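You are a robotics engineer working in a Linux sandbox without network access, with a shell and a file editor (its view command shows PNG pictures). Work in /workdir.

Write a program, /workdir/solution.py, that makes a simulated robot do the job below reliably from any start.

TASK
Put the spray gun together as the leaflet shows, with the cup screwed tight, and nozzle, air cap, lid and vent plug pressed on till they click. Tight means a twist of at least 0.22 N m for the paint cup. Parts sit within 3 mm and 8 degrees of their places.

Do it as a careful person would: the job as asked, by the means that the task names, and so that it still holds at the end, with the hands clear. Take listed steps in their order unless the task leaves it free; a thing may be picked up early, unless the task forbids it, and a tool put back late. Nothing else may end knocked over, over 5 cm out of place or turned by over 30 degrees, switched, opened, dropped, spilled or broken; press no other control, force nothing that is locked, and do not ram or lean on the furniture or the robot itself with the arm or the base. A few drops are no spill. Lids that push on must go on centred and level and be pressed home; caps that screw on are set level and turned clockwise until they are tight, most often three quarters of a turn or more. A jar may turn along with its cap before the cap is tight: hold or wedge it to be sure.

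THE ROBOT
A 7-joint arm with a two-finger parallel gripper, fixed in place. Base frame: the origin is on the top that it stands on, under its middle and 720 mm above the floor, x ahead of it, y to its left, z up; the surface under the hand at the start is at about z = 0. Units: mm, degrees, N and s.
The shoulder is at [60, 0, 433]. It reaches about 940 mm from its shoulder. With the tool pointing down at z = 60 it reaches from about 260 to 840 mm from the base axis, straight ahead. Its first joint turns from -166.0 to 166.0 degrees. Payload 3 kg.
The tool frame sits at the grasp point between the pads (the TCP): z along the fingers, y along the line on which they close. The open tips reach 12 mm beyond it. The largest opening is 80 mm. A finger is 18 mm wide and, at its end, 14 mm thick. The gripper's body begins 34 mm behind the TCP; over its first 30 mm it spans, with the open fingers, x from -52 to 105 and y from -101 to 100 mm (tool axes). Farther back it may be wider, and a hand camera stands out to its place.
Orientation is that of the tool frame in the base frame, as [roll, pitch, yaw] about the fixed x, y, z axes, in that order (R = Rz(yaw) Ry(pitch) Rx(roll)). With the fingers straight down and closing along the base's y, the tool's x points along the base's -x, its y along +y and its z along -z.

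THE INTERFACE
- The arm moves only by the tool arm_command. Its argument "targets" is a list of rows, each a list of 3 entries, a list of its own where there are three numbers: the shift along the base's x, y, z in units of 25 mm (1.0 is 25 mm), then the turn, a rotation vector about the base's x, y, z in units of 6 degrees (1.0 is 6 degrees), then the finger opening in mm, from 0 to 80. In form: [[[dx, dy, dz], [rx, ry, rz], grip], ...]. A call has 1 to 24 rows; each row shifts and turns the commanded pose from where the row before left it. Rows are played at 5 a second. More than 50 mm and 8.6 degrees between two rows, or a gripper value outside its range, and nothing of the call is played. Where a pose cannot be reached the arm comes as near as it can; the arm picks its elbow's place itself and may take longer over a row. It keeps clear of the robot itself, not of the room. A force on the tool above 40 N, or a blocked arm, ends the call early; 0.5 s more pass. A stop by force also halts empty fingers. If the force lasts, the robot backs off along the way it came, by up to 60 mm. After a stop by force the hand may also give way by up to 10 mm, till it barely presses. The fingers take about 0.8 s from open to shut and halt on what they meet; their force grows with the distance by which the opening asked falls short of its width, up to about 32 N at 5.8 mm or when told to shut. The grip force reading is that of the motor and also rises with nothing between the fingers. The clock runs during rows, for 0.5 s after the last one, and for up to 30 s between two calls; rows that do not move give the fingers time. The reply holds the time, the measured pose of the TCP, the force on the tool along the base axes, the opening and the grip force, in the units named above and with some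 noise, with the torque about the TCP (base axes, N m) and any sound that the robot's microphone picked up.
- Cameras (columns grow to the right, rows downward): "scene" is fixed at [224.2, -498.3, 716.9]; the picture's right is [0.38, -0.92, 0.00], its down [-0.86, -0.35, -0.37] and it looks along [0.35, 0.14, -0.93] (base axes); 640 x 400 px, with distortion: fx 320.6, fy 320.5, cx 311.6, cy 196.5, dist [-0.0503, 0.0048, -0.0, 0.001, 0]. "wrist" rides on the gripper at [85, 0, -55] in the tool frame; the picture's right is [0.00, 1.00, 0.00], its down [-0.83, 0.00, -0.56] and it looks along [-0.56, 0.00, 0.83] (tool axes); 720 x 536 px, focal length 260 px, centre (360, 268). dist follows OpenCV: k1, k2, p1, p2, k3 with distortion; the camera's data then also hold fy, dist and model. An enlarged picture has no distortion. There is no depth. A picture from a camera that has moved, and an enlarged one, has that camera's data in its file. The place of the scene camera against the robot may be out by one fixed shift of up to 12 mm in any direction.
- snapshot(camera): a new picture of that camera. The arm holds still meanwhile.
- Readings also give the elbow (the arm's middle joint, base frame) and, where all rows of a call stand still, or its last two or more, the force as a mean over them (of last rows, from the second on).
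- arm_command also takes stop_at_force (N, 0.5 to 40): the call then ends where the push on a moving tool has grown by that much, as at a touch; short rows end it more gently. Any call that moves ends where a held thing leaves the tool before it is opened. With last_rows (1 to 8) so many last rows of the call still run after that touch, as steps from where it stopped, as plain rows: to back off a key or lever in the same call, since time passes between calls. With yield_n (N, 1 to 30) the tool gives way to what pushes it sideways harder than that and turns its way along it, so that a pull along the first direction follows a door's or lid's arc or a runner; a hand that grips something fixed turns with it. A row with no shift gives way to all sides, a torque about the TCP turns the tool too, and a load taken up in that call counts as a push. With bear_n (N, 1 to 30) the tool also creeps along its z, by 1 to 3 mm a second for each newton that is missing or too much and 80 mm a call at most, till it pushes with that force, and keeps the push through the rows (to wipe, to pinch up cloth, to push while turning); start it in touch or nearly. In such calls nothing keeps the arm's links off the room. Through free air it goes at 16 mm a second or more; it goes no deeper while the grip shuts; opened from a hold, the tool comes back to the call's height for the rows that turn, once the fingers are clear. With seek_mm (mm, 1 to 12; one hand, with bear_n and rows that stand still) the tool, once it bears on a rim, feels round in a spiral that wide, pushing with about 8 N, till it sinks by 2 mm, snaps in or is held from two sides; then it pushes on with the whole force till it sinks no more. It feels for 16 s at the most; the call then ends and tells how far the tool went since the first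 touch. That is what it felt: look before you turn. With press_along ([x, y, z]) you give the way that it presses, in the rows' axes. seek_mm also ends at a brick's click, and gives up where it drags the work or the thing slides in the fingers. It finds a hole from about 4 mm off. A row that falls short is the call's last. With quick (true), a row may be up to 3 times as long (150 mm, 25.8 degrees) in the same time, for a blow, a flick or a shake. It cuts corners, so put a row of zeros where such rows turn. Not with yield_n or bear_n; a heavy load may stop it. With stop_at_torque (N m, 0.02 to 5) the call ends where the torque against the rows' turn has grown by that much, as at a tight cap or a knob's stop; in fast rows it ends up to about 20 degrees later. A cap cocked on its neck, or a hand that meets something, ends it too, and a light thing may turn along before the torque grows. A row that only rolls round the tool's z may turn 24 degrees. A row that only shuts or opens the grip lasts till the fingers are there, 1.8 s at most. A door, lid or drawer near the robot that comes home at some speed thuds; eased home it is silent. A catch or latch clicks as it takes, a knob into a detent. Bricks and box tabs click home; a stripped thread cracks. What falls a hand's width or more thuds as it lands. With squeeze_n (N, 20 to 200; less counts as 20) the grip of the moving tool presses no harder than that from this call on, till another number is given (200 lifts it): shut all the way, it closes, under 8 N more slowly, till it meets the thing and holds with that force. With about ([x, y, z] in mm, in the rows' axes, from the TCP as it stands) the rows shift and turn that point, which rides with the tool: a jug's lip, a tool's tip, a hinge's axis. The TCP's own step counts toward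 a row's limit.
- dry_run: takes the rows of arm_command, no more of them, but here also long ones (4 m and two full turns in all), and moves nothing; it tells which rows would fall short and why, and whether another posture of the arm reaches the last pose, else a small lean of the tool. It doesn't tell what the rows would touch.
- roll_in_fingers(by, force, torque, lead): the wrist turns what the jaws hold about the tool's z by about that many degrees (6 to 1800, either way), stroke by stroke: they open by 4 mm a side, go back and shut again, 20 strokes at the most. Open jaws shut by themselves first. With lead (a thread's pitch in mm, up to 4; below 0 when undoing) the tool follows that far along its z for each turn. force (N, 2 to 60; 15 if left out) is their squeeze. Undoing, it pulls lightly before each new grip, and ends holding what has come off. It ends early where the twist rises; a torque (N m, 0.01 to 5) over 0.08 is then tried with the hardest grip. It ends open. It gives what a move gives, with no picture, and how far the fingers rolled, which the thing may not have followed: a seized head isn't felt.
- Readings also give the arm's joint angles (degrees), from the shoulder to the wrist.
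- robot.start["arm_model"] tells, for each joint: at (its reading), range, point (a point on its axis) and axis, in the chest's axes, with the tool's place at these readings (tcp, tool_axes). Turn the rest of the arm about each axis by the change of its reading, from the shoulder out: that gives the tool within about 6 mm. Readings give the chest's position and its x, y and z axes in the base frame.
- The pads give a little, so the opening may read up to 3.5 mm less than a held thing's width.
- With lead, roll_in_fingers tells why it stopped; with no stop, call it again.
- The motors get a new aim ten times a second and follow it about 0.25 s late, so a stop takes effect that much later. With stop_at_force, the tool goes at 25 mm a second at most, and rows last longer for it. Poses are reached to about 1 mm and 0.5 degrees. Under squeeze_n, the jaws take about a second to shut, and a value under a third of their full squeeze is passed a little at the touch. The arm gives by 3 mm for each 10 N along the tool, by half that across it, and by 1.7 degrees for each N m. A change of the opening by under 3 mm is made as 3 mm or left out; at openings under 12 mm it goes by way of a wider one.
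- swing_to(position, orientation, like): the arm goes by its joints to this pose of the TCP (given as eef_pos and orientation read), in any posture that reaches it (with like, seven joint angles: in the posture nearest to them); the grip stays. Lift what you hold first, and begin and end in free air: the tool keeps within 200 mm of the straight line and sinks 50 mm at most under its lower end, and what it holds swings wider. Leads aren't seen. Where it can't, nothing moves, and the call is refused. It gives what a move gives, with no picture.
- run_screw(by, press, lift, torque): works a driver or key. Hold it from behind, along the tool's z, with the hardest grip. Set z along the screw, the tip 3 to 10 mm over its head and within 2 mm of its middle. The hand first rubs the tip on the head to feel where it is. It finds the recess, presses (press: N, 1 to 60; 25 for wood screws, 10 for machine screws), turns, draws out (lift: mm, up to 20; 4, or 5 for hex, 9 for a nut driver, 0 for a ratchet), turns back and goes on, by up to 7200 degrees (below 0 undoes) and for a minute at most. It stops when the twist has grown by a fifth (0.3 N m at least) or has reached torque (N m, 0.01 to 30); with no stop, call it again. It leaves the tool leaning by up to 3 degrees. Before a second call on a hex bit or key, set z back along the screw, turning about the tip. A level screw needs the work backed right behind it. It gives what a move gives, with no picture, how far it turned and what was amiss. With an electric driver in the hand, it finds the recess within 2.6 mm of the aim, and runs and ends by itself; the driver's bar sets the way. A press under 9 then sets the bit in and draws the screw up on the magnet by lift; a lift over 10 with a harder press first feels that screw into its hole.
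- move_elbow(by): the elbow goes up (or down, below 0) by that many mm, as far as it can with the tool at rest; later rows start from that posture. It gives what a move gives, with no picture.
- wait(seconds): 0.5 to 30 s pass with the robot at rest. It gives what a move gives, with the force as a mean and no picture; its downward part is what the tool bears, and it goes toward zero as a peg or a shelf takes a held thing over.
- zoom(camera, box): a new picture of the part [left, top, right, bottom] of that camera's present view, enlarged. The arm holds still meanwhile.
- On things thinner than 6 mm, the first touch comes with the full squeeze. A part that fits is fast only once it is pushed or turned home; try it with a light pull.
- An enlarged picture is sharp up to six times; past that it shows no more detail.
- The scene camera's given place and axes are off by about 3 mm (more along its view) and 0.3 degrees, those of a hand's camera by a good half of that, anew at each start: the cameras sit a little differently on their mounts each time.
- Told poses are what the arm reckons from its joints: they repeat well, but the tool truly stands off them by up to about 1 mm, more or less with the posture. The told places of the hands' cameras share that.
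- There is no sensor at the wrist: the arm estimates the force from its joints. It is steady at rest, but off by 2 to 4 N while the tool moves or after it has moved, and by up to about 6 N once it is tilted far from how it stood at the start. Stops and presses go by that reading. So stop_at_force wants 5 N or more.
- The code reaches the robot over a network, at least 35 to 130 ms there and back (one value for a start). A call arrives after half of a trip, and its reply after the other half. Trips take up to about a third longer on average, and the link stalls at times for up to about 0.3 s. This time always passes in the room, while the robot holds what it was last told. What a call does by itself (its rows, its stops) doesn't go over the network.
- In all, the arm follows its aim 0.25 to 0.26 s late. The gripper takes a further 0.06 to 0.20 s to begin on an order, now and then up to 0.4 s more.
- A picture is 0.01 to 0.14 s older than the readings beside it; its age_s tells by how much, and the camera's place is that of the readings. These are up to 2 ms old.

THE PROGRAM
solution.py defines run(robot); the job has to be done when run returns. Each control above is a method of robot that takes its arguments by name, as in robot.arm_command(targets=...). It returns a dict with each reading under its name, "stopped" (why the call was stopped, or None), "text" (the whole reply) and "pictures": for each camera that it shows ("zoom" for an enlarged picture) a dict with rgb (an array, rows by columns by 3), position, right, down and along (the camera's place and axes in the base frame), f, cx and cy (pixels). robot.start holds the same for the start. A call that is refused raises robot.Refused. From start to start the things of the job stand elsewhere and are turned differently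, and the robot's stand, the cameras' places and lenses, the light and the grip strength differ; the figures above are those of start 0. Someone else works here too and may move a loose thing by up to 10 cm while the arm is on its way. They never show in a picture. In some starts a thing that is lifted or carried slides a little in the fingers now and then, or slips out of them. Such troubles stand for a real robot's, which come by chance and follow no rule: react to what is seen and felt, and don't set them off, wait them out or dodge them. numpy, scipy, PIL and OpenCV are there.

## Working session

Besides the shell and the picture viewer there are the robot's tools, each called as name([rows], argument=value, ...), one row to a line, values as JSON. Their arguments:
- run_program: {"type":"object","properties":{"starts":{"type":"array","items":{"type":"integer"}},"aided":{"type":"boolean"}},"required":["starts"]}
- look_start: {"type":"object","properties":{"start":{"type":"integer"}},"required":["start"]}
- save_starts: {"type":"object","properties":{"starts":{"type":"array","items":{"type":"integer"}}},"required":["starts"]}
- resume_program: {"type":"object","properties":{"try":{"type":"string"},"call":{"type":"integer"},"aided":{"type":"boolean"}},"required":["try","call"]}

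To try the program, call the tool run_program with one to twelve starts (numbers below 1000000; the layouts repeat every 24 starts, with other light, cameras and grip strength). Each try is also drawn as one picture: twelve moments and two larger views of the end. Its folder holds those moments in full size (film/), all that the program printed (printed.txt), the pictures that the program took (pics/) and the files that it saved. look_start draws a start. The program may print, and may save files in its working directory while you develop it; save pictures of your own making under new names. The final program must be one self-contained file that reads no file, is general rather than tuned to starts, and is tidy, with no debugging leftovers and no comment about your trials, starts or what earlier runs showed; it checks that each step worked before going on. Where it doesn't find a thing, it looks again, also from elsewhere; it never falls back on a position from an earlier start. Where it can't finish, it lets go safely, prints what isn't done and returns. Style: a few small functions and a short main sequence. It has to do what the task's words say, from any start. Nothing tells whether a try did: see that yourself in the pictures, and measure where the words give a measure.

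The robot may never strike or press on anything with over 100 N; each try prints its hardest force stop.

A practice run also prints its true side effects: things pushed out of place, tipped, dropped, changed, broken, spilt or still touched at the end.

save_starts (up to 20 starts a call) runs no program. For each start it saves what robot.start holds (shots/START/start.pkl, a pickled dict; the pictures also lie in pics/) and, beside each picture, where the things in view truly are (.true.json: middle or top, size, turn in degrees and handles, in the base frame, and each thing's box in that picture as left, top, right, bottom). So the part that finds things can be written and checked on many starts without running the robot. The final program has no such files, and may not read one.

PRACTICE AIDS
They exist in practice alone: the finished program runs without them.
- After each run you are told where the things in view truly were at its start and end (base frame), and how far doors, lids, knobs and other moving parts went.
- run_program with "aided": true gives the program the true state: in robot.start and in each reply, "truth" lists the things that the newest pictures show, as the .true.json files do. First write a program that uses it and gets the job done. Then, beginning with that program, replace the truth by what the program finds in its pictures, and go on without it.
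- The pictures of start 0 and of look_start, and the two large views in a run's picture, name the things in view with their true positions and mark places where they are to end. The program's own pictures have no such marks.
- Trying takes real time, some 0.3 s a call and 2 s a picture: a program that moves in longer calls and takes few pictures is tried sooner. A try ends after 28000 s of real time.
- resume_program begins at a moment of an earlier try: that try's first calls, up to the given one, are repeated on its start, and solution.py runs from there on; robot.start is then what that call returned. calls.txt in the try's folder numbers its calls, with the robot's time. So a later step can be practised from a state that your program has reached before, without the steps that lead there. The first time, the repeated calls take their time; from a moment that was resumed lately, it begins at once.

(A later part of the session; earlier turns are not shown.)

View /workdir/tmp/scene0.png

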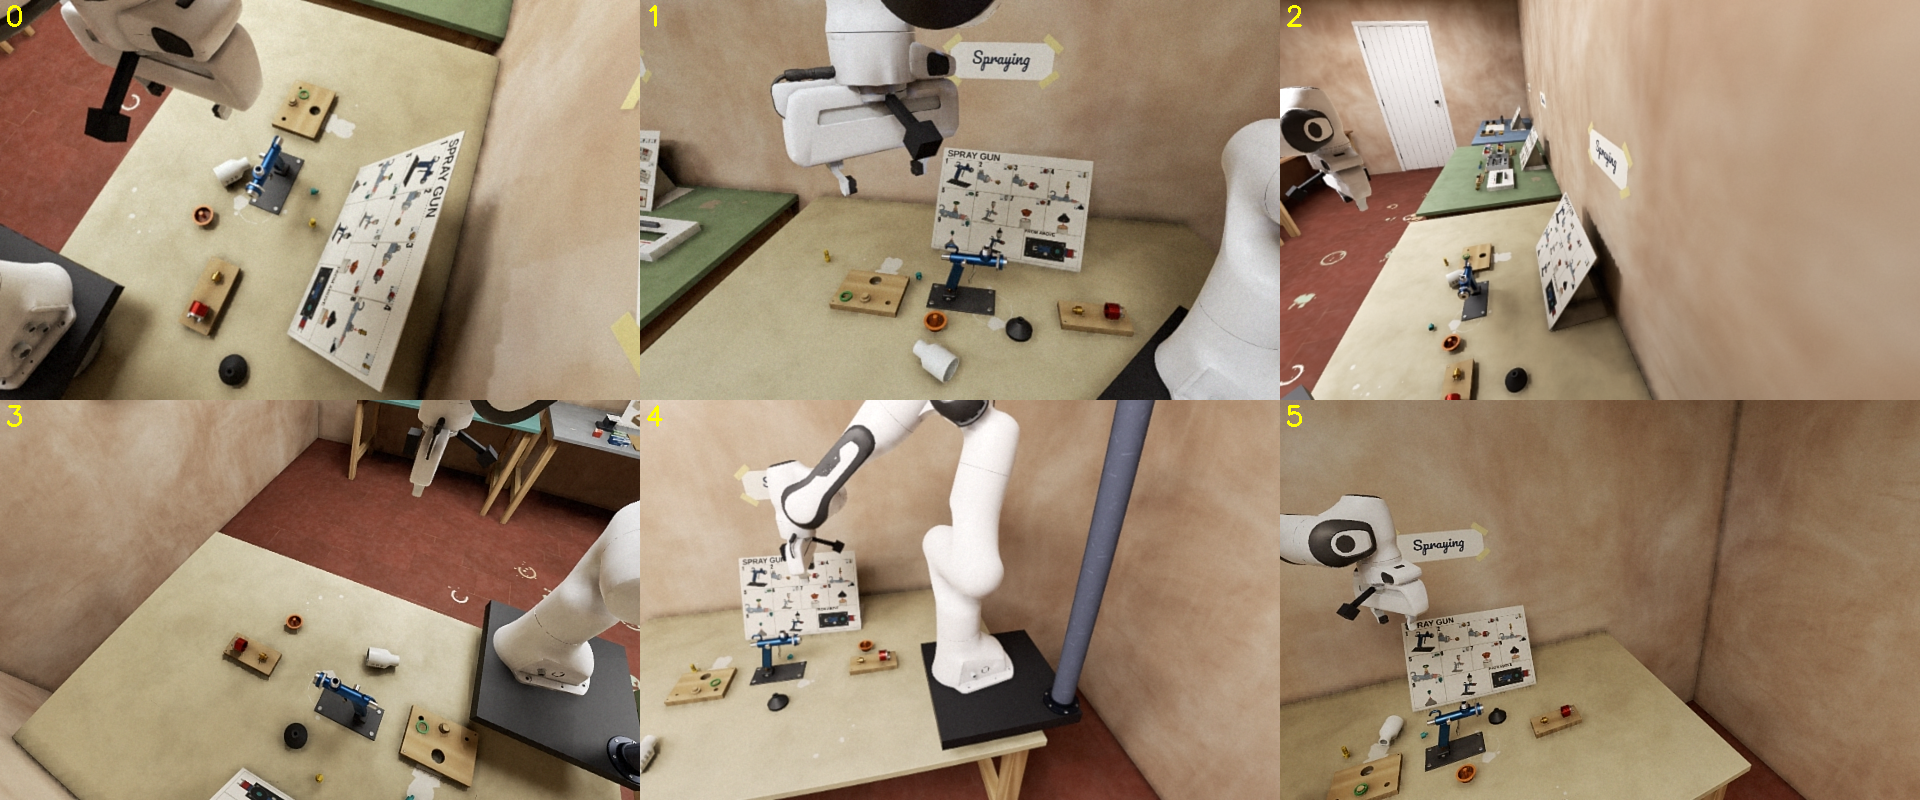

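View /workdir/tmp/wrist0.png

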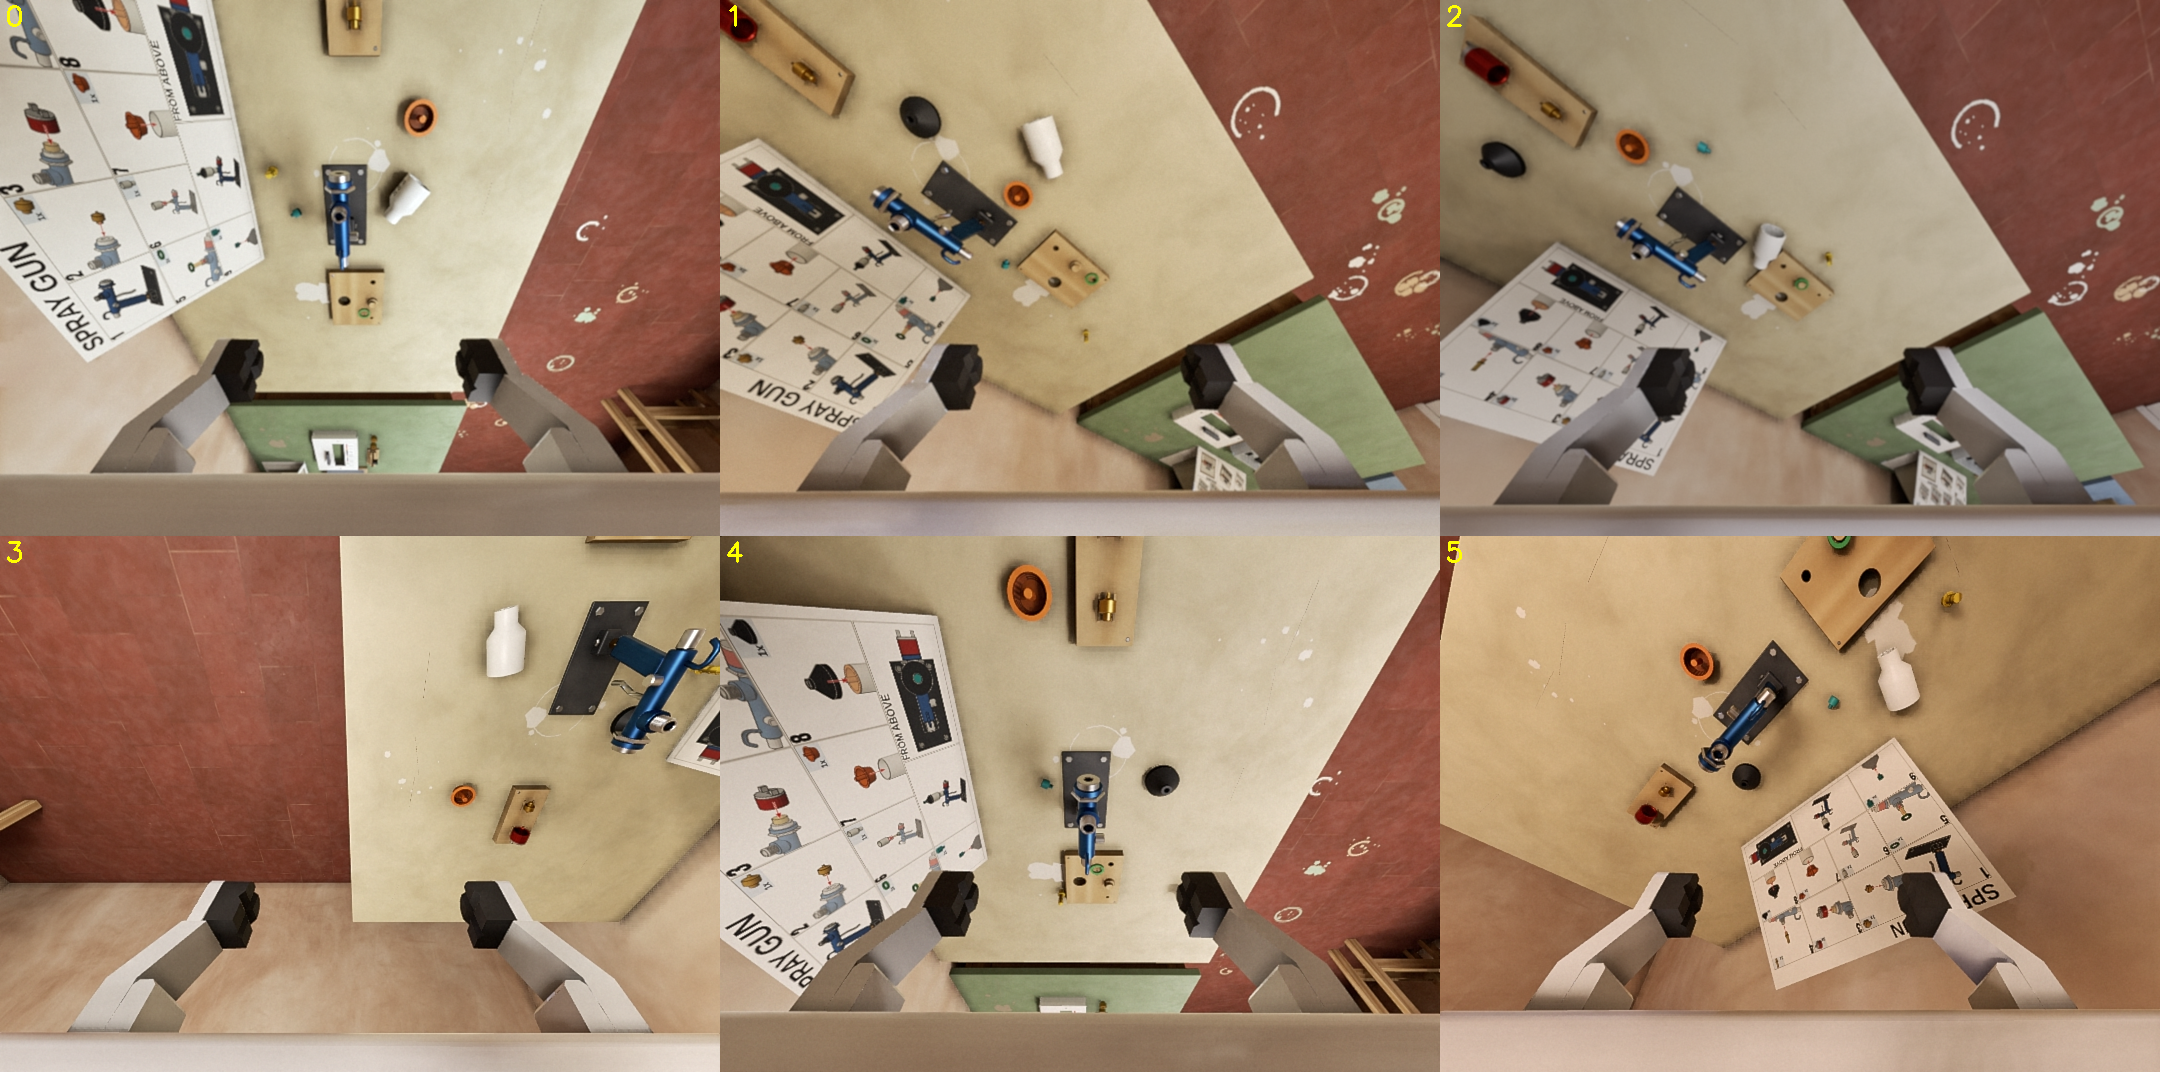

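```bash
cd /workdir; cat > dev/base.py <<'E'
import numpy as np, cv2, pickle, math
from scipy.spatial.transform import Rotation as Rot
CAM_AT=np.array([85.,0,-55]); CAM_LOOK=np.array([-0.56,0,0.83]); CAM_LOOK/=np.linalg.norm(CAM_LOOK)
def unit(v):
    v=np.asarray(v,float); return v/np.linalg.norm(v)
def frame(z,x):
    z=unit(z); x=np.asarray(x,float); x=unit(x-z*(x@z)); return np.column_stack([x,np.cross(z,x),z])
def rotv(axis,deg): return Rot.from_rotvec(unit(axis)*np.radians(deg)).as_matrix()
def heading(a): return np.array([np.cos(np.radians(a)),np.sin(np.radians(a)),0])
def rpy(R): return Rot.from_matrix(R).as_euler('xyz',degrees=True).tolist()
class Arm:
    def __init__(s,robot):
        s.r=robot; s.take(robot.start); s.grip=80.; s.cp,s.cR=s.p.copy(),s.R.copy(); s.n=0
    def take(s,o):
        s.o=o; s.p=np.array(o['eef_pos'],float); s.R=Rot.from_euler('xyz',o['orientation'],degrees=True).as_matrix(); return o
    def rows(s,p,R,step=45,turn=8):
        d=np.asarray(p,float)-s.p; w=Rot.from_matrix(R@s.R.T).as_rotvec(degrees=True)
        n=max(1,int(np.ceil(max(np.linalg.norm(d)/step,np.linalg.norm(w)/turn))))
        return [[(d/n/25).tolist(),(w/n/6).tolist(),s.grip]]*n
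    def go(s,p,R=None,step=45,turn=8,**kw):
        R=s.R if R is None else R
        rows=s.rows(p,R,step,turn)
        for i in range(0,len(rows),24):
            o=s.take(s.r.arm_command(targets=rows[i:i+24],**kw))
            if o['stopped']: print('STOP',o['stopped']); break
        return o
    def swing(s,p,R,**kw):
        return s.take(s.r.swing_to(position=[float(v) for v in p],orientation=rpy(R),**kw))
    def setgrip(s,g,n=1,**kw):
        s.grip=float(g); return s.take(s.r.arm_command(targets=[[[0,0,0],[0,0,0],s.grip]]*n,**kw))
    def snap(s,name=None,cam='wrist'):
        p=s.r.snapshot(camera=cam)['pictures'][cam]
        if name: save(name,p,s)
        return p
    def zoom(s,box,name=None,cam='wrist'):
        p=s.r.zoom(camera=cam,box=[int(v) for v in box])['pictures']['zoom']
        if name: save(name,p,s)
        return p
def save(name,p,a=None):
    p=dict(p)
    if a is not None: p['tcp']=a.p; p['R']=a.R
    pickle.dump(p,open(name+'.pkl','wb'))
def project(p,X):
    d=np.asarray(X,float)-p['position']; z=d@p['along']
    return np.stack([p['cx']+p['f']*(d@p['right'])/z,p['cy']+p['f']*(d@p['down'])/z],-1)
def ray(p,u,v):
    return unit(p['along']+p['right']*(u-p['cx'])/p['f']+p['down']*(v-p['cy'])/p['f'])
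def onz(p,u,v,z):
    r=ray(p,u,v); return p['position']+r*(z-p['position'][2])/r[2]
def viewpose(target,az,el,dist):
    """camera looks at target, along heading az, el degrees below the level"""
    h=heading(az); look=h*np.cos(np.radians(el))-np.array([0,0,1])*np.sin(np.radians(el))
    up=h*np.sin(np.radians(el))+np.array([0,0,1])*np.cos(np.radians(el))
    Rc=frame(look,up)                         # x = picture's down
    Rt=frame(CAM_LOOK,[-0.83,0,-0.56])
    R=Rc@Rt.T
    return np.asarray(target,float)-look*dist-R@CAM_AT,R
E
cat dev/base.py > solution.py; cat >> solution.py <<'E'
def run(robot):
    a=Arm(robot)
    print(robot.start.get('truth'))
    T={t['name']:t for t in robot.start['truth']['things']} if isinstance(robot.start['truth'],dict) else {t['name']:t for t in robot.start['truth']}
    L=np.array([772.,76,133])
    p,R=viewpose(L,41,35,330)
    print(p,rpy(R))
    o=a.go(p,R); print(o['text'], list(o['pictures']))
    pic=a.snap('leaf')
    for j in range(3):
        for i in range(4):
            a.zoom([180+i*85,130+j*85,180+i*85+125,130+j*85+105],f'leaf{j}{i}')
E
```

```text
(no output)
```

run_program(starts=[5], aided=true)

```text
start 5: the program ran to its end; ended at 3 s after 14 calls; force stops 0; side effects: none; picture: runs/004_start5/film.png
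truly, at the start (base frame, mm): paint strainer middle [362.0, 204.0, 19.0], turned 109.0 degrees; cup seal middle [299.0, 45.0, 29.0], turned -45.0 degrees; cup sieve middle [438.0, -160.0, 16.0], turned -112.0 degrees; fluid nozzle middle [665.0, -273.0, 28.0], turned 45.0 degrees; air cap middle [720.0, -326.0, 35.0], turned 135.0 degrees; paint cup middle [460.0, 147.0, 24.0], turned -150.0 degrees; cup lid middle [644.0, -110.0, 18.0], turned 179.0 degrees; vent plug middle [500.0, 53.0, 8.0], turned -30.0 degrees; spray gun leaflet middle [772.0, 76.0, 133.0], turned -49.0 degrees
truly, at the end (base frame, mm): paint strainer middle [362.0, 204.0, 19.0], turned 109.0 degrees; cup seal middle [299.0, 45.0, 29.0], turned -45.0 degrees; cup sieve middle [438.0, -160.0, 16.0], turned -112.0 degrees; fluid nozzle middle [665.0, -273.0, 28.0], turned 45.0 degrees; air cap middle [720.0, -326.0, 35.0], turned 135.0 degrees; paint cup middle [460.0, 147.0, 24.0], turned -150.0 degrees; cup lid middle [644.0, -110.0, 18.0], turned 179.0 degrees; vent plug middle [500.0, 53.0, 8.0], turned -30.0 degrees; spray gun leaflet middle [772.0, 76.0, 133.0], turned -49.0 degrees
[{'name': 'paint strainer', 'centre': [362.0, 204.0, 19.0], 'size': [17.0, 17.0, 38.0], 'yaw': 109.0, 'tilt': 0, 'foot_top_z': [0.0, 38.0]}, {'name': 'cup seal', 'centre': [299.0, 45.0, 29.0], 'size': [28.0, 28.0, 5.0], 'yaw': -45.0, 'tilt': 0, 'foot_top_z': [26.0, 31.0]}, {'name': 'cup sieve', 'centre': [438.0, -160.0, 16.0], 'size': [48.0, 48.0, 32.0], 'yaw': -112.0, 'tilt': 0, 'foot_top_z': [0.0, 32.0]}, {'name': 'fluid nozzle', 'centre': [665.0, -273.0, 28.0], 'size': [19.0, 19.0, 26.0], 'yaw': 45.0, 'tilt': 90, 'foot_top_z': [17.0, 38.0]}, {'name': 'air cap', 'centre': [720.0, -326.0, 35.0], 'size':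 [34.0, 34.0, 35.0], 'yaw': 135.0, 'tilt': 90, 'foot_top_z': [18.0, 52.0]}, {'name': 'paint cup', 'centre': [460.0, 147.0, 24.0], 'size': [49.0, 50.0, 82.0], 'yaw': -150.0, 'tilt': 90, 'foot_top_z': [0.0, 49.0]}, {'name': 'cup lid', 'centre': [644.0, -110.0, 18.0], 'size': [56.0, 57.0, 36.0], 'yaw': 179.0, 'tilt': 0, 'foot_top_z': [0.0, 36.0]}, {'name': 'vent plug', 'centre': [500.0, 53.0, 8.0], 'size': [16.0, 16.0, 20.0], 'yaw': -30.0, 'tilt': 90, 'foot_top_z': [0.0, 16.0]}, {'name': 'spray gun leaflet', 'centre': [772.0, 76.0, 133.0], 'size': [420.0, 193.0, 265.0], 'yaw': -49.0, 'tilt': 0, 'foot_top_z': [0.0, 265.0]}]
[642.74969528 -36.35557575 301.38162201] [-180.0, 20.99250758026773, -139.0]
clock: 1.8
eef_pos: [642.8, -36.9, 302.0]
orientation: [-179.8, 20.9, -138.7]
ft_force: [-1.6, -0.8, 1.0]
wrist_torque: [-0.02, -0.2, 0.15]
gripper_width: 80.0
grasp_force: 0.2
joint angles: [0.5, 11.6, -5.4, 128.1, 33.5, 29.5, -73.7]
elbow: [204.1, -5.9, 726.0]
joints allow a turn about the tool's z of: [200.0, -140.0]
chest position: [0.1, -0.0, 433.0]
chest axes: [[1.0, 0.0, 0.0], [0.0, 1.0, 0.0], [0.0, 0.0, 1.0]] []
```

```bash
cd /workdir; ls runs/004_start5 runs/004_start5/pics; cat runs/004_start5/calls.txt; cat runs/004_start5/pics/003*.json; python3 -c "
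import cv2,glob
f=sorted(glob.glob('runs/004_start5/pics/*zoom.png'));print(cv2.imread(f[0]).shape)"
```

```text
runs/004_start5:
calls.txt
film
film.png
leaf.pkl
leaf00.pkl
leaf01.pkl
leaf02.pkl
leaf03.pkl
leaf10.pkl
leaf11.pkl
leaf12.pkl
leaf13.pkl
leaf20.pkl
leaf21.pkl
leaf22.pkl
leaf23.pkl
pics
printed.txt
solution.py

runs/004_start5/pics:
000_scene.json
000_scene.png
000_wrist.json
000_wrist.png
002_wrist.json
002_wrist.png
003_zoom.json
003_zoom.png
004_zoom.json
004_zoom.png
005_zoom.json
005_zoom.png
006_zoom.json
006_zoom.png
007_zoom.json
007_zoom.png
008_zoom.json
008_zoom.png
009_zoom.json
009_zoom.png
010_zoom.json
010_zoom.png
011_zoom.json
011_zoom.png
012_zoom.json
012_zoom.png
013_zoom.json
013_zoom.png
014_zoom.json
014_zoom.png
1 1.8 s arm_command
2 1.9 s snapshot
3 2.0 s zoom
4 2.1 s zoom
5 2.2 s zoom
6 2.3 s zoom
7 2.4 s zoom
8 2.5 s zoom
9 2.6 s zoom
10 2.7 s zoom
11 2.8 s zoom
12 3.0 s zoom
13 3.1 s zoom
14 3.2 s zoom
{"position": [567.8, -101.8, 322.5], "right": [-0.6578, 0.7531, -0.0018], "down": [0.4304, 0.378, 0.8197], "along": [0.6181, 0.5384, -0.5728], "f": 1325.1, "cx": 959.8, "cy": 704.5, "age_s": 0.036}(536, 720, 3)
```

View /workdir/runs/004_start5/film.png

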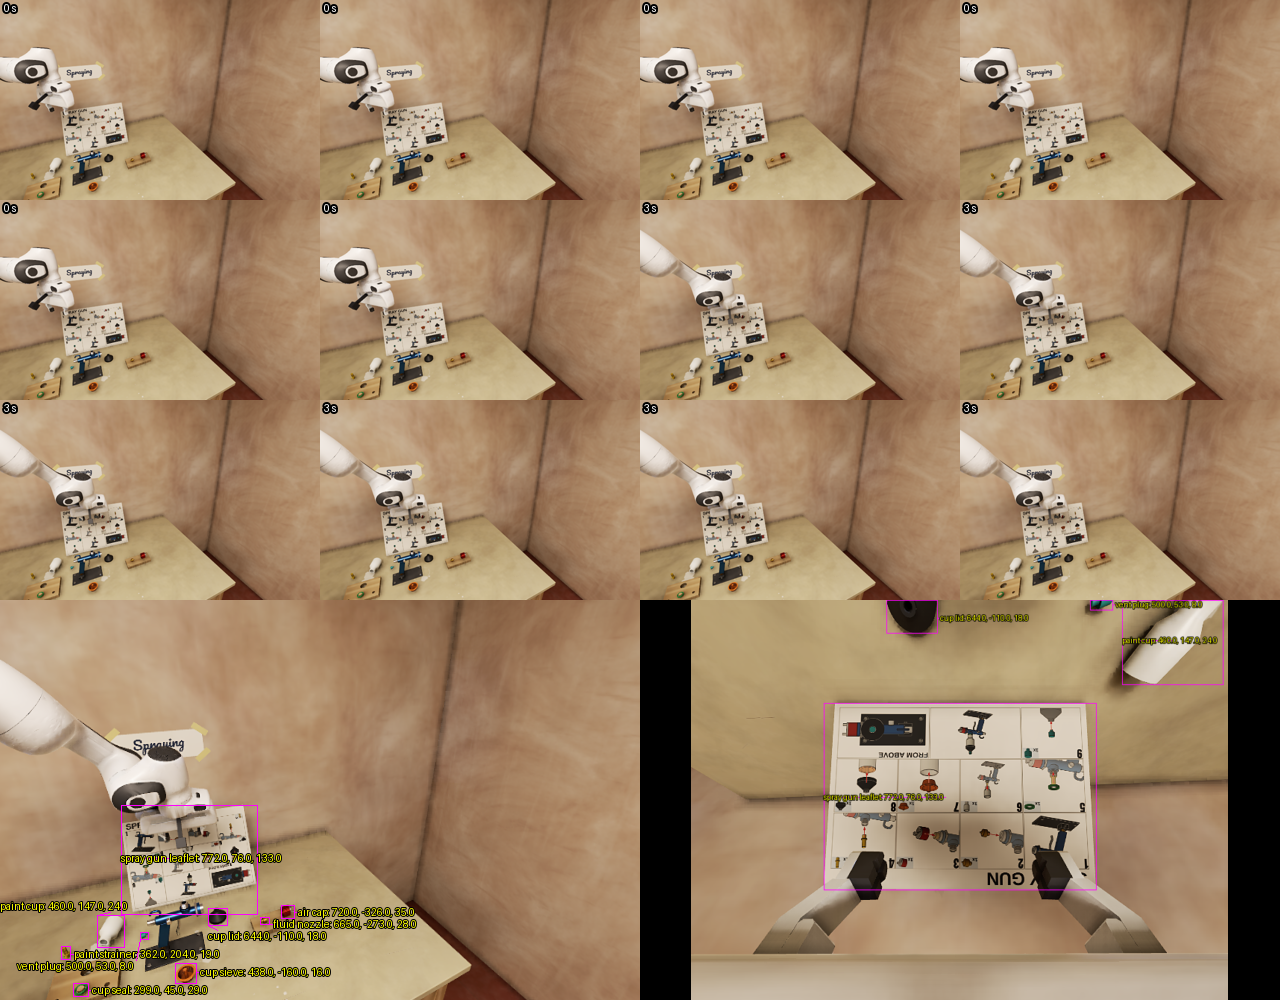

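```bash
cd /workdir; cat > dev/mos.py <<'E'
import pickle,numpy as np,cv2,glob
F=1325.; W,H=2000,1400
out=np.zeros((H,W,3),np.uint8)
for f in sorted(glob.glob('runs/004_start5/leaf??.pkl')):
    p=pickle.load(open(f,'rb')); k=F/p['f']
    M=np.array([[k,0,1000-k*p['cx']],[0,k,700-k*p['cy']]])
    w=cv2.warpAffine(p['rgb'],M,(W,H)); m=cv2.warpAffine(np.ones(p['rgb'].shape[:2],np.uint8),M,(W,H))
    m=cv2.erode(m,np.ones((3,3)))
    out[m>0]=w[m>0]
cv2.imwrite('tmp/leaf.png',out[::-1,::-1,::-1])
E
python3 dev/mos.py
```

```text
(no output)
```

View /workdir/tmp/leaf.png

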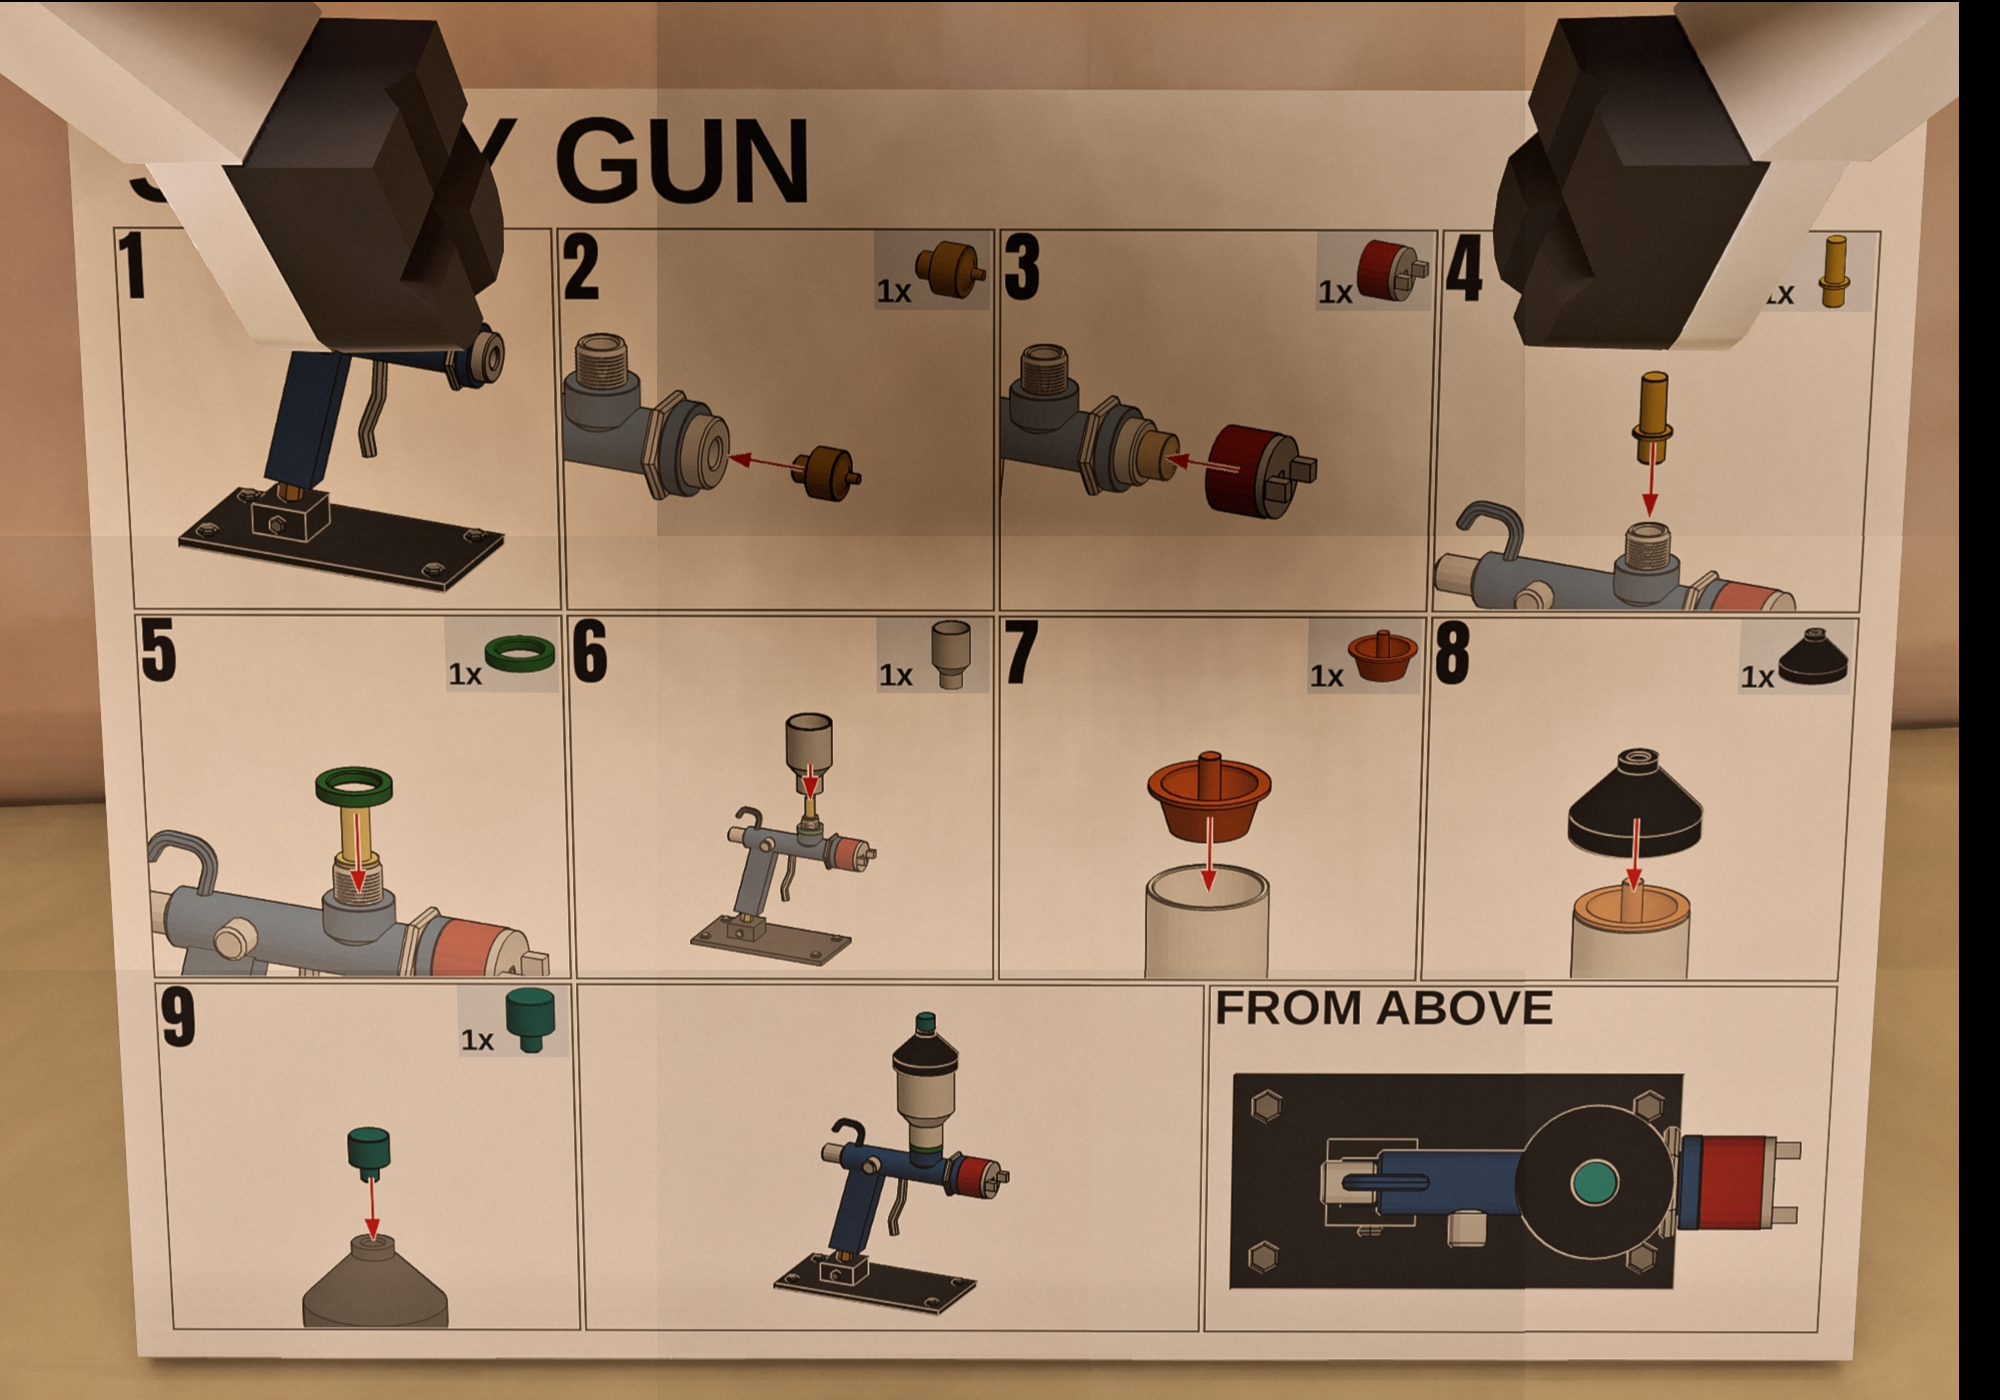

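```bash
cd /workdir; cp tmp/leaf.png dev/leaflet.png; cat >> dev/base.py <<'E'
def zoomat(a,X,half,name=None):
    pic={'position':a.p+a.R@CAM_AT,'along':a.R@CAM_LOOK,'right':a.R[:,1],'down':a.R@np.cross(CAM_LOOK,[0,1,0]),'f':260,'cx':360,'cy':268}
    u,v=project(pic,X); d=(np.asarray(X)-pic['position'])@pic['along']
    h=max(45,half*260/d); w=h*720/536
    return a.zoom([max(0,u-w),max(0,v-h),min(720,u+w),min(536,v+h)],name)
E
cat dev/base.py > solution.py; cat >> solution.py <<'E'
def run(robot):
    a=Arm(robot)
    T={t['name']:np.array(t['centre']) for t in robot.start['truth']}
    G=np.array([515.,-120,120])
    for i,(az,el,d) in enumerate([(45,89,260),(45,55,260),(45,25,270),(0,45,270),(-45,55,260),(90,55,260),(135,55,260)]):
        p,R=viewpose(G,az,el,d)
        o=a.go(p,R); print(i,a.p-p,o['joint angles'])
        a.snap(f'g{i}'); zoomat(a,G+[0,0,10],90,f'gz{i}')
E
```

```text
(no output)
```

run_program(starts=[5], aided=true)

```text
start 5: the program ran to its end; ended at 16 s after 21 calls; force stops 0; side effects: none; picture: runs/005_start5/film.png
truly, at the start (base frame, mm): paint strainer middle [362.0, 204.0, 19.0], turned 109.0 degrees; cup seal middle [299.0, 45.0, 29.0], turned -45.0 degrees; cup sieve middle [438.0, -160.0, 16.0], turned -112.0 degrees; fluid nozzle middle [665.0, -273.0, 28.0], turned 45.0 degrees; air cap middle [720.0, -326.0, 35.0], turned 135.0 degrees; paint cup middle [460.0, 147.0, 24.0], turned -150.0 degrees; cup lid middle [644.0, -110.0, 18.0], turned 179.0 degrees; vent plug middle [500.0, 53.0, 8.0], turned -30.0 degrees; spray gun leaflet middle [772.0, 76.0, 133.0], turned -49.0 degrees
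truly, at the end (base frame, mm): paint strainer middle [362.0, 204.0, 19.0], turned 109.0 degrees; cup seal middle [299.0, 45.0, 29.0], turned -45.0 degrees; cup sieve middle [438.0, -160.0, 16.0], turned -112.0 degrees; fluid nozzle middle [665.0, -273.0, 28.0], turned 45.0 degrees; air cap middle [720.0, -326.0, 35.0], turned 135.0 degrees; paint cup middle [460.0, 147.0, 24.0], turned -150.0 degrees; cup lid middle [644.0, -110.0, 18.0], turned 179.0 degrees; vent plug middle [500.0, 53.0, 8.0], turned -30.0 degrees; spray gun leaflet middle [772.0, 76.0, 133.0], turned -49.0 degrees
0 [ 0.39109963 -0.60890037  0.26620254] [-1.2, 14.3, -1.7, 121.5, -25.0, 69.9, -33.7]
1 [-0.01796855  0.48203145  0.03987577] [-12.7, -3.4, -9.4, 148.4, 1.0, 34.1, -68.1]
2 [-0.31799427  0.18200573 -0.92773366] [-17.7, 3.1, -20.9, 150.4, 58.4, 38.5, -134.5]
3 [ 0.09096556 -0.3        -0.03581741] [-25.8, -14.9, 9.2, 165.9, 16.6, 19.2, -31.7]
4 [0.48203145 0.51796855 0.93987577] [-35.6, -8.1, 26.2, 152.9, 5.5, 33.6, 31.2]
5 [-0.5        -0.81006513 -0.56012423] [-35.8, 4.5, 13.5, 138.2, -0.2, 38.3, -112.6]
6 [-0.58203145  0.08203145 -0.76012423] [-40.1, 10.1, 21.7, 131.2, -5.0, 40.1, -149.6]
```

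```bash
cd /workdir; cat > dev/tile.py <<'E'
import sys,pickle,numpy as np,cv2
# tile.py out cols scale flip files...
out,cols,sc,flip=sys.argv[1],int(sys.argv[2]),float(sys.argv[3]),int(sys.argv[4])
ims=[]
for f in sys.argv[5:]:
    im=pickle.load(open(f,'rb'))['rgb'][:,:,::-1] if f.endswith('pkl') else cv2.imread(f)
    if flip: im=im[::-1,::-1]
    c=np.zeros((536,720,3),np.uint8); k=min(1,536/im.shape[0],720/im.shape[1]); im=cv2.resize(im,None,fx=k,fy=k); c[:im.shape[0],:im.shape[1]]=im
    c=cv2.resize(c,None,fx=sc,fy=sc,interpolation=cv2.INTER_AREA)
    cv2.putText(c,'/'.join(f.split('/')[1:])[-34:],(4,14),0,0.45,(0,255,255),1); ims.append(c)
while len(ims)%cols: ims.append(ims[0]*0)
cv2.imwrite(out,np.vstack([np.hstack(ims[i:i+cols]) for i in range(0,len(ims),cols)]))
E
python3 dev/tile.py tmp/a.png 3 0.9 0 runs/005_start5/gz{0,1,2,3,5,6}.pkl
```

```text
(no output)
```

View /workdir/tmp/a.png

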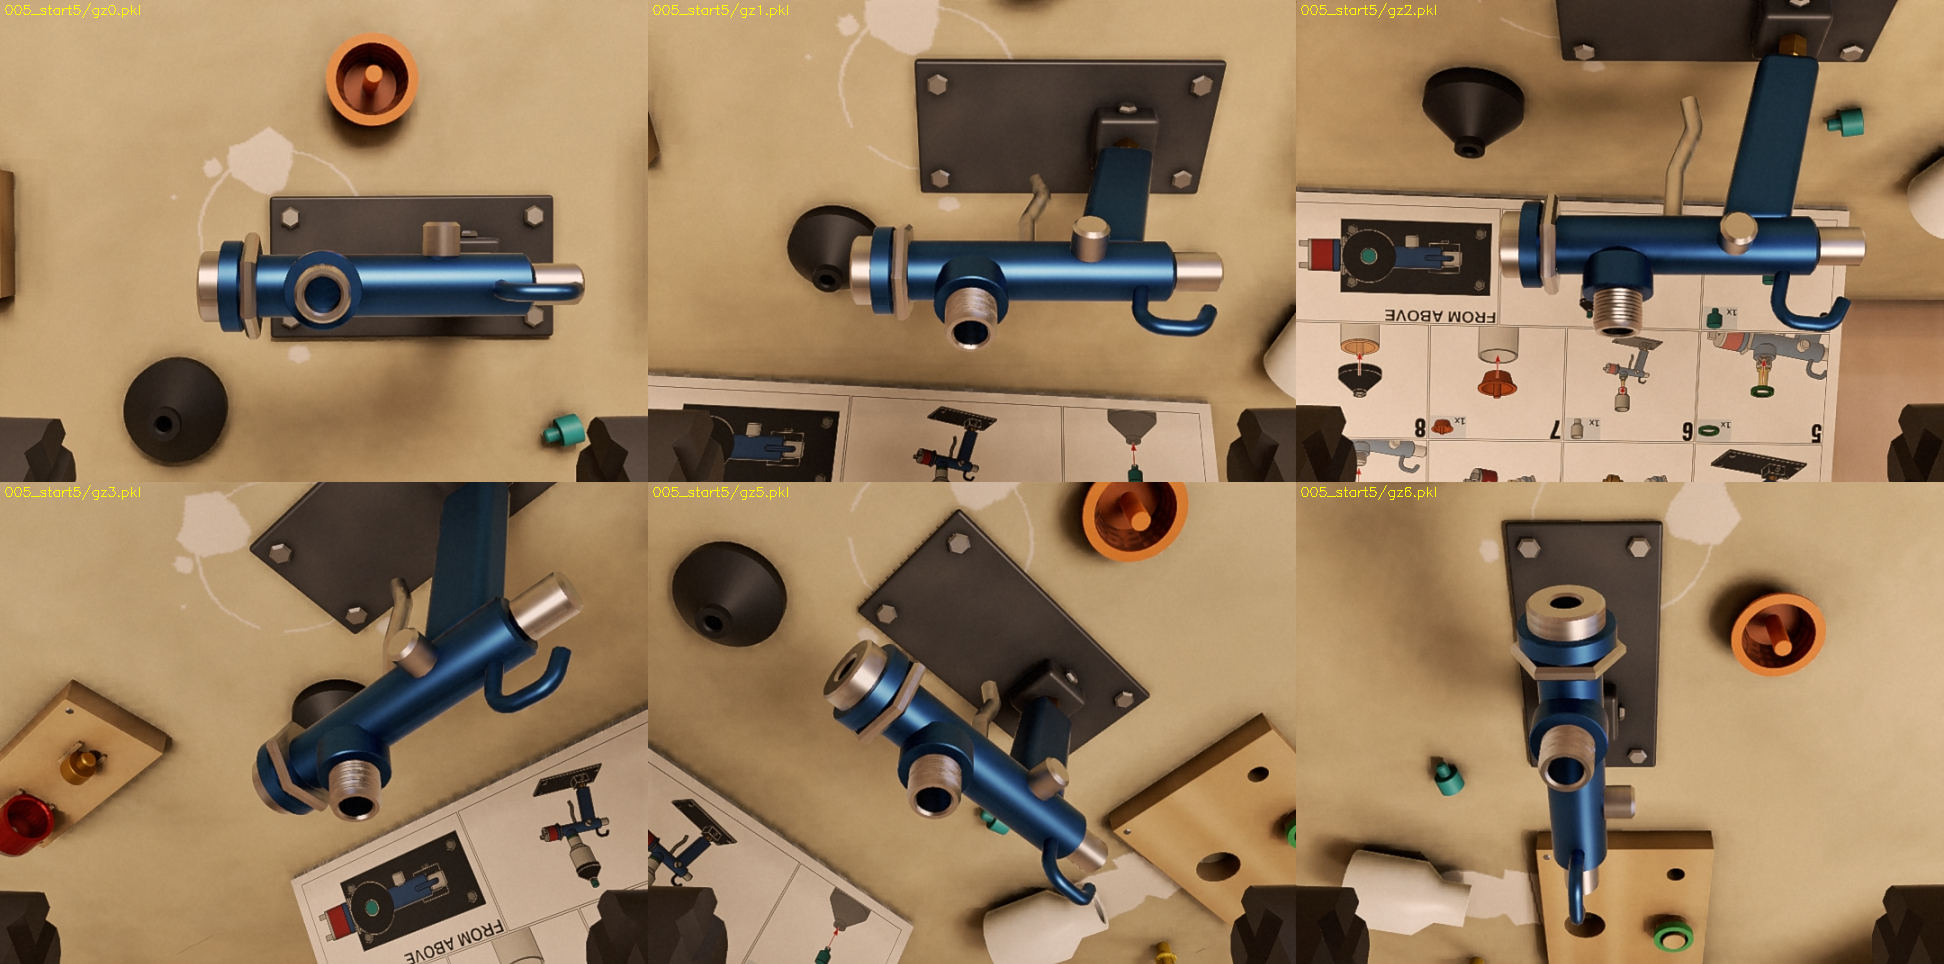

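```bash
cd /workdir; cat dev/base.py > solution.py; cat >> solution.py <<'E'
def run(robot):
    a=Arm(robot)
    T={t['name']:np.array(t['centre']) for t in robot.start['truth']}
    def view(name,X,az,el,d,half):
        p,R=viewpose(X,az,el,d)
        hi=max(a.p[2],p[2],260)
        a.go([a.p[0],a.p[1],hi]); a.go([p[0],p[1],hi],R)
        o=a.go(p,R); print(name,(a.p-p).round(1),a.p,o['joint angles'])
        a.snap(name+'_w'); zoomat(a,X,half,name)
    for k,X,half,azs in [('noz',T['fluid nozzle'],25,[45,-45,-100]),('cap',T['air cap'],35,[-100,-45,45])]:
        view(k+'0',X,azs[0],89,200,half)
        for i,az in enumerate(azs): view(k+str(i+1),X,az,42,210,half)
    for k,X,half,az in [('lid',T['cup lid'],40,-45),('sieve',T['cup sieve'],35,-30),('plug',T['vent plug'],20,60),('cup',T['paint cup'],55,30),('str',T['paint strainer'],28,45),('seal',T['cup seal'],25,45),('jig',np.array([330,70,18.]),80,45)]:
        view(k+'0',X,az,89,220,half)
        view(k+'1',X,az,45,230,half)
E
```

```text
(no output)
```

run_program(starts=[5], aided=true)

```text
start 5: the program ran to its end; ended at 108 s after 110 calls; force stops 0; side effects: none; picture: runs/006_start5/film.png
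truly, at the start (base frame, mm): paint strainer middle [362.0, 204.0, 19.0], turned 109.0 degrees; cup seal middle [299.0, 45.0, 29.0], turned -45.0 degrees; cup sieve middle [438.0, -160.0, 16.0], turned -112.0 degrees; fluid nozzle middle [665.0, -273.0, 28.0], turned 45.0 degrees; air cap middle [720.0, -326.0, 35.0], turned 135.0 degrees; paint cup middle [460.0, 147.0, 24.0], turned -150.0 degrees; cup lid middle [644.0, -110.0, 18.0], turned 179.0 degrees; vent plug middle [500.0, 53.0, 8.0], turned -30.0 degrees; spray gun leaflet middle [772.0, 76.0, 133.0], turned -49.0 degrees
truly, at the end (base frame, mm): paint strainer middle [362.0, 204.0, 19.0], turned 109.0 degrees; cup seal middle [299.0, 45.0, 29.0], turned -45.0 degrees; cup sieve middle [438.0, -160.0, 16.0], turned -112.0 degrees; fluid nozzle middle [665.0, -273.0, 28.0], turned 45.0 degrees; air cap middle [720.0, -326.0, 35.0], turned 135.0 degrees; paint cup middle [460.0, 147.0, 24.0], turned -150.0 degrees; cup lid middle [644.0, -110.0, 18.0], turned 179.0 degrees; vent plug middle [500.0, 53.0, 8.0], turned -30.0 degrees
noz0 [ 0.9 -0.   0.8] [ 692.6 -246.3  136.3] [-9.4, 56.7, -7.0, 75.5, -23.9, 67.5, -46.2]
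noz1 [-0.1 -0.4  0.3] [ 622.3 -316.   136. ] [-40.5, 41.8, 10.0, 106.1, 14.4, 30.2, -90.4]
noz2 [-0.2  0.2 -0. ] [ 622.2 -230.2  135.7] [-7.0, 37.0, -13.2, 121.4, 8.2, 10.0, 20.3]
noz3 [-0.1 -0.1 -0.5] [ 675.4 -213.7  135.2] [9.4, 47.4, -27.8, 103.2, 11.2, 33.3, 80.4]
cap0 [ 0.4  0.6 -0.2] [ 713.8 -362.7  142.3] [-32.4, 75.1, -9.6, 40.7, 38.7, 83.1, 52.5]
cap1 [ 0.6  1.2 -0.9] [ 731.1 -265.4  141.8] [3.3, 57.0, -28.5, 83.5, 14.2, 43.2, 76.5]
cap2 [-0.4 -0.4 -0.4] [ 677.  -283.8  142.3] [-10.3, 44.2, -13.8, 105.3, 10.6, 19.0, 16.1]
cap3 [ 0.4 -0.4  0.2] [ 677.8 -369.   142.9] [-41.8, 52.0, 10.9, 85.4, 8.1, 40.9, -86.1]
lid0 [0.6 0.  0.8] [ 671.1 -136.5  146.3] [-15.7, 53.8, -1.8, 77.0, 16.6, 79.6, 20.2]
lid1 [-0.1 -0.3 -0.3] [595.3 -61.7 142.6] [4.6, 28.7, -10.8, 133.1, -11.2, 10.5, 51.6]
sieve0 [ 0.7  0.  -0.4] [ 471.2 -178.7  143.1] [-13.9, 31.1, -10.5, 120.9, 9.3, 62.0, -1.5]
sieve1 [ 0.3 -0.5 -0.2] [ 378.8 -126.1  140.7] [-38.7, 17.4, 2.7, 151.6, -113.4, -0.4, 107.3]
plug0 [-0.   0.1 -0.1] [518.7  85.6 135.4] [6.4, 31.1, 10.7, 123.1, -33.4, 56.8, -17.2]
plug1 [-0.1  0.9 -1.3] [465.5  -5.6 131.6] [-8.1, 19.6, 12.1, 151.0, 51.9, 6.5, -108.0]
cup0 [ 0.1  0.1 -0.1] [492.6 165.8 151.4] [9.9, 31.7, 12.6, 118.2, -11.5, 64.0, 0.5]
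cup1 [ 0.1  0.3 -0.1] [400.6 112.9 148.8] [-8.2, 18.1, 37.8, 160.3, 62.0, -12.1, -65.4]
str0 [ 0.2 -0.3  0.9] [388.7 230.2 147.4] [14.0, 26.6, 21.7, 131.0, -16.6, 58.4, 4.5]
str1 [ 0.7  0.3 -0.2] [314.1 155.7 143.7] [41.8, 14.0, 1.9, 154.9, 133.1, -0.3, -134.5]
seal0 [-8.6 63.7 99.1] [316.9 135.2 255.6] [-38.9, 9.2, 72.0, 144.9, 163.6, -32.9, -178.3]
seal1 [ 6.1 13.4 82.9] [256.5   9.8 236.8] [-123.5, 22.8, 131.6, 168.2, 149.4, -22.2, -187.7]
jig0 [-66.8 -58.3 102.7] [289.7  38.2 248.2] [-79.3, 6.0, 95.9, 153.0, 164.8, -32.4, -194.9]
jig1 [-0.4 -0.  74.5] [281.   21.4 217.4] [-107.0, 17.9, 118.1, 165.5, 144.5, -17.0, -180.5]
```

```bash
cd /workdir; python3 dev/tile.py tmp/a.png 4 0.68 1 runs/006_start5/{noz0,noz1,noz2,noz3,cap0,cap1,cap2,cap3}.pkl; python3 dev/tile.py tmp/b.png 4 0.68 1 runs/006_start5/{lid0,lid1,sieve0,sieve1,plug0,plug1,cup0,cup1,str0,str1,seal1,jig1}.pkl
```

```text
(no output)
```

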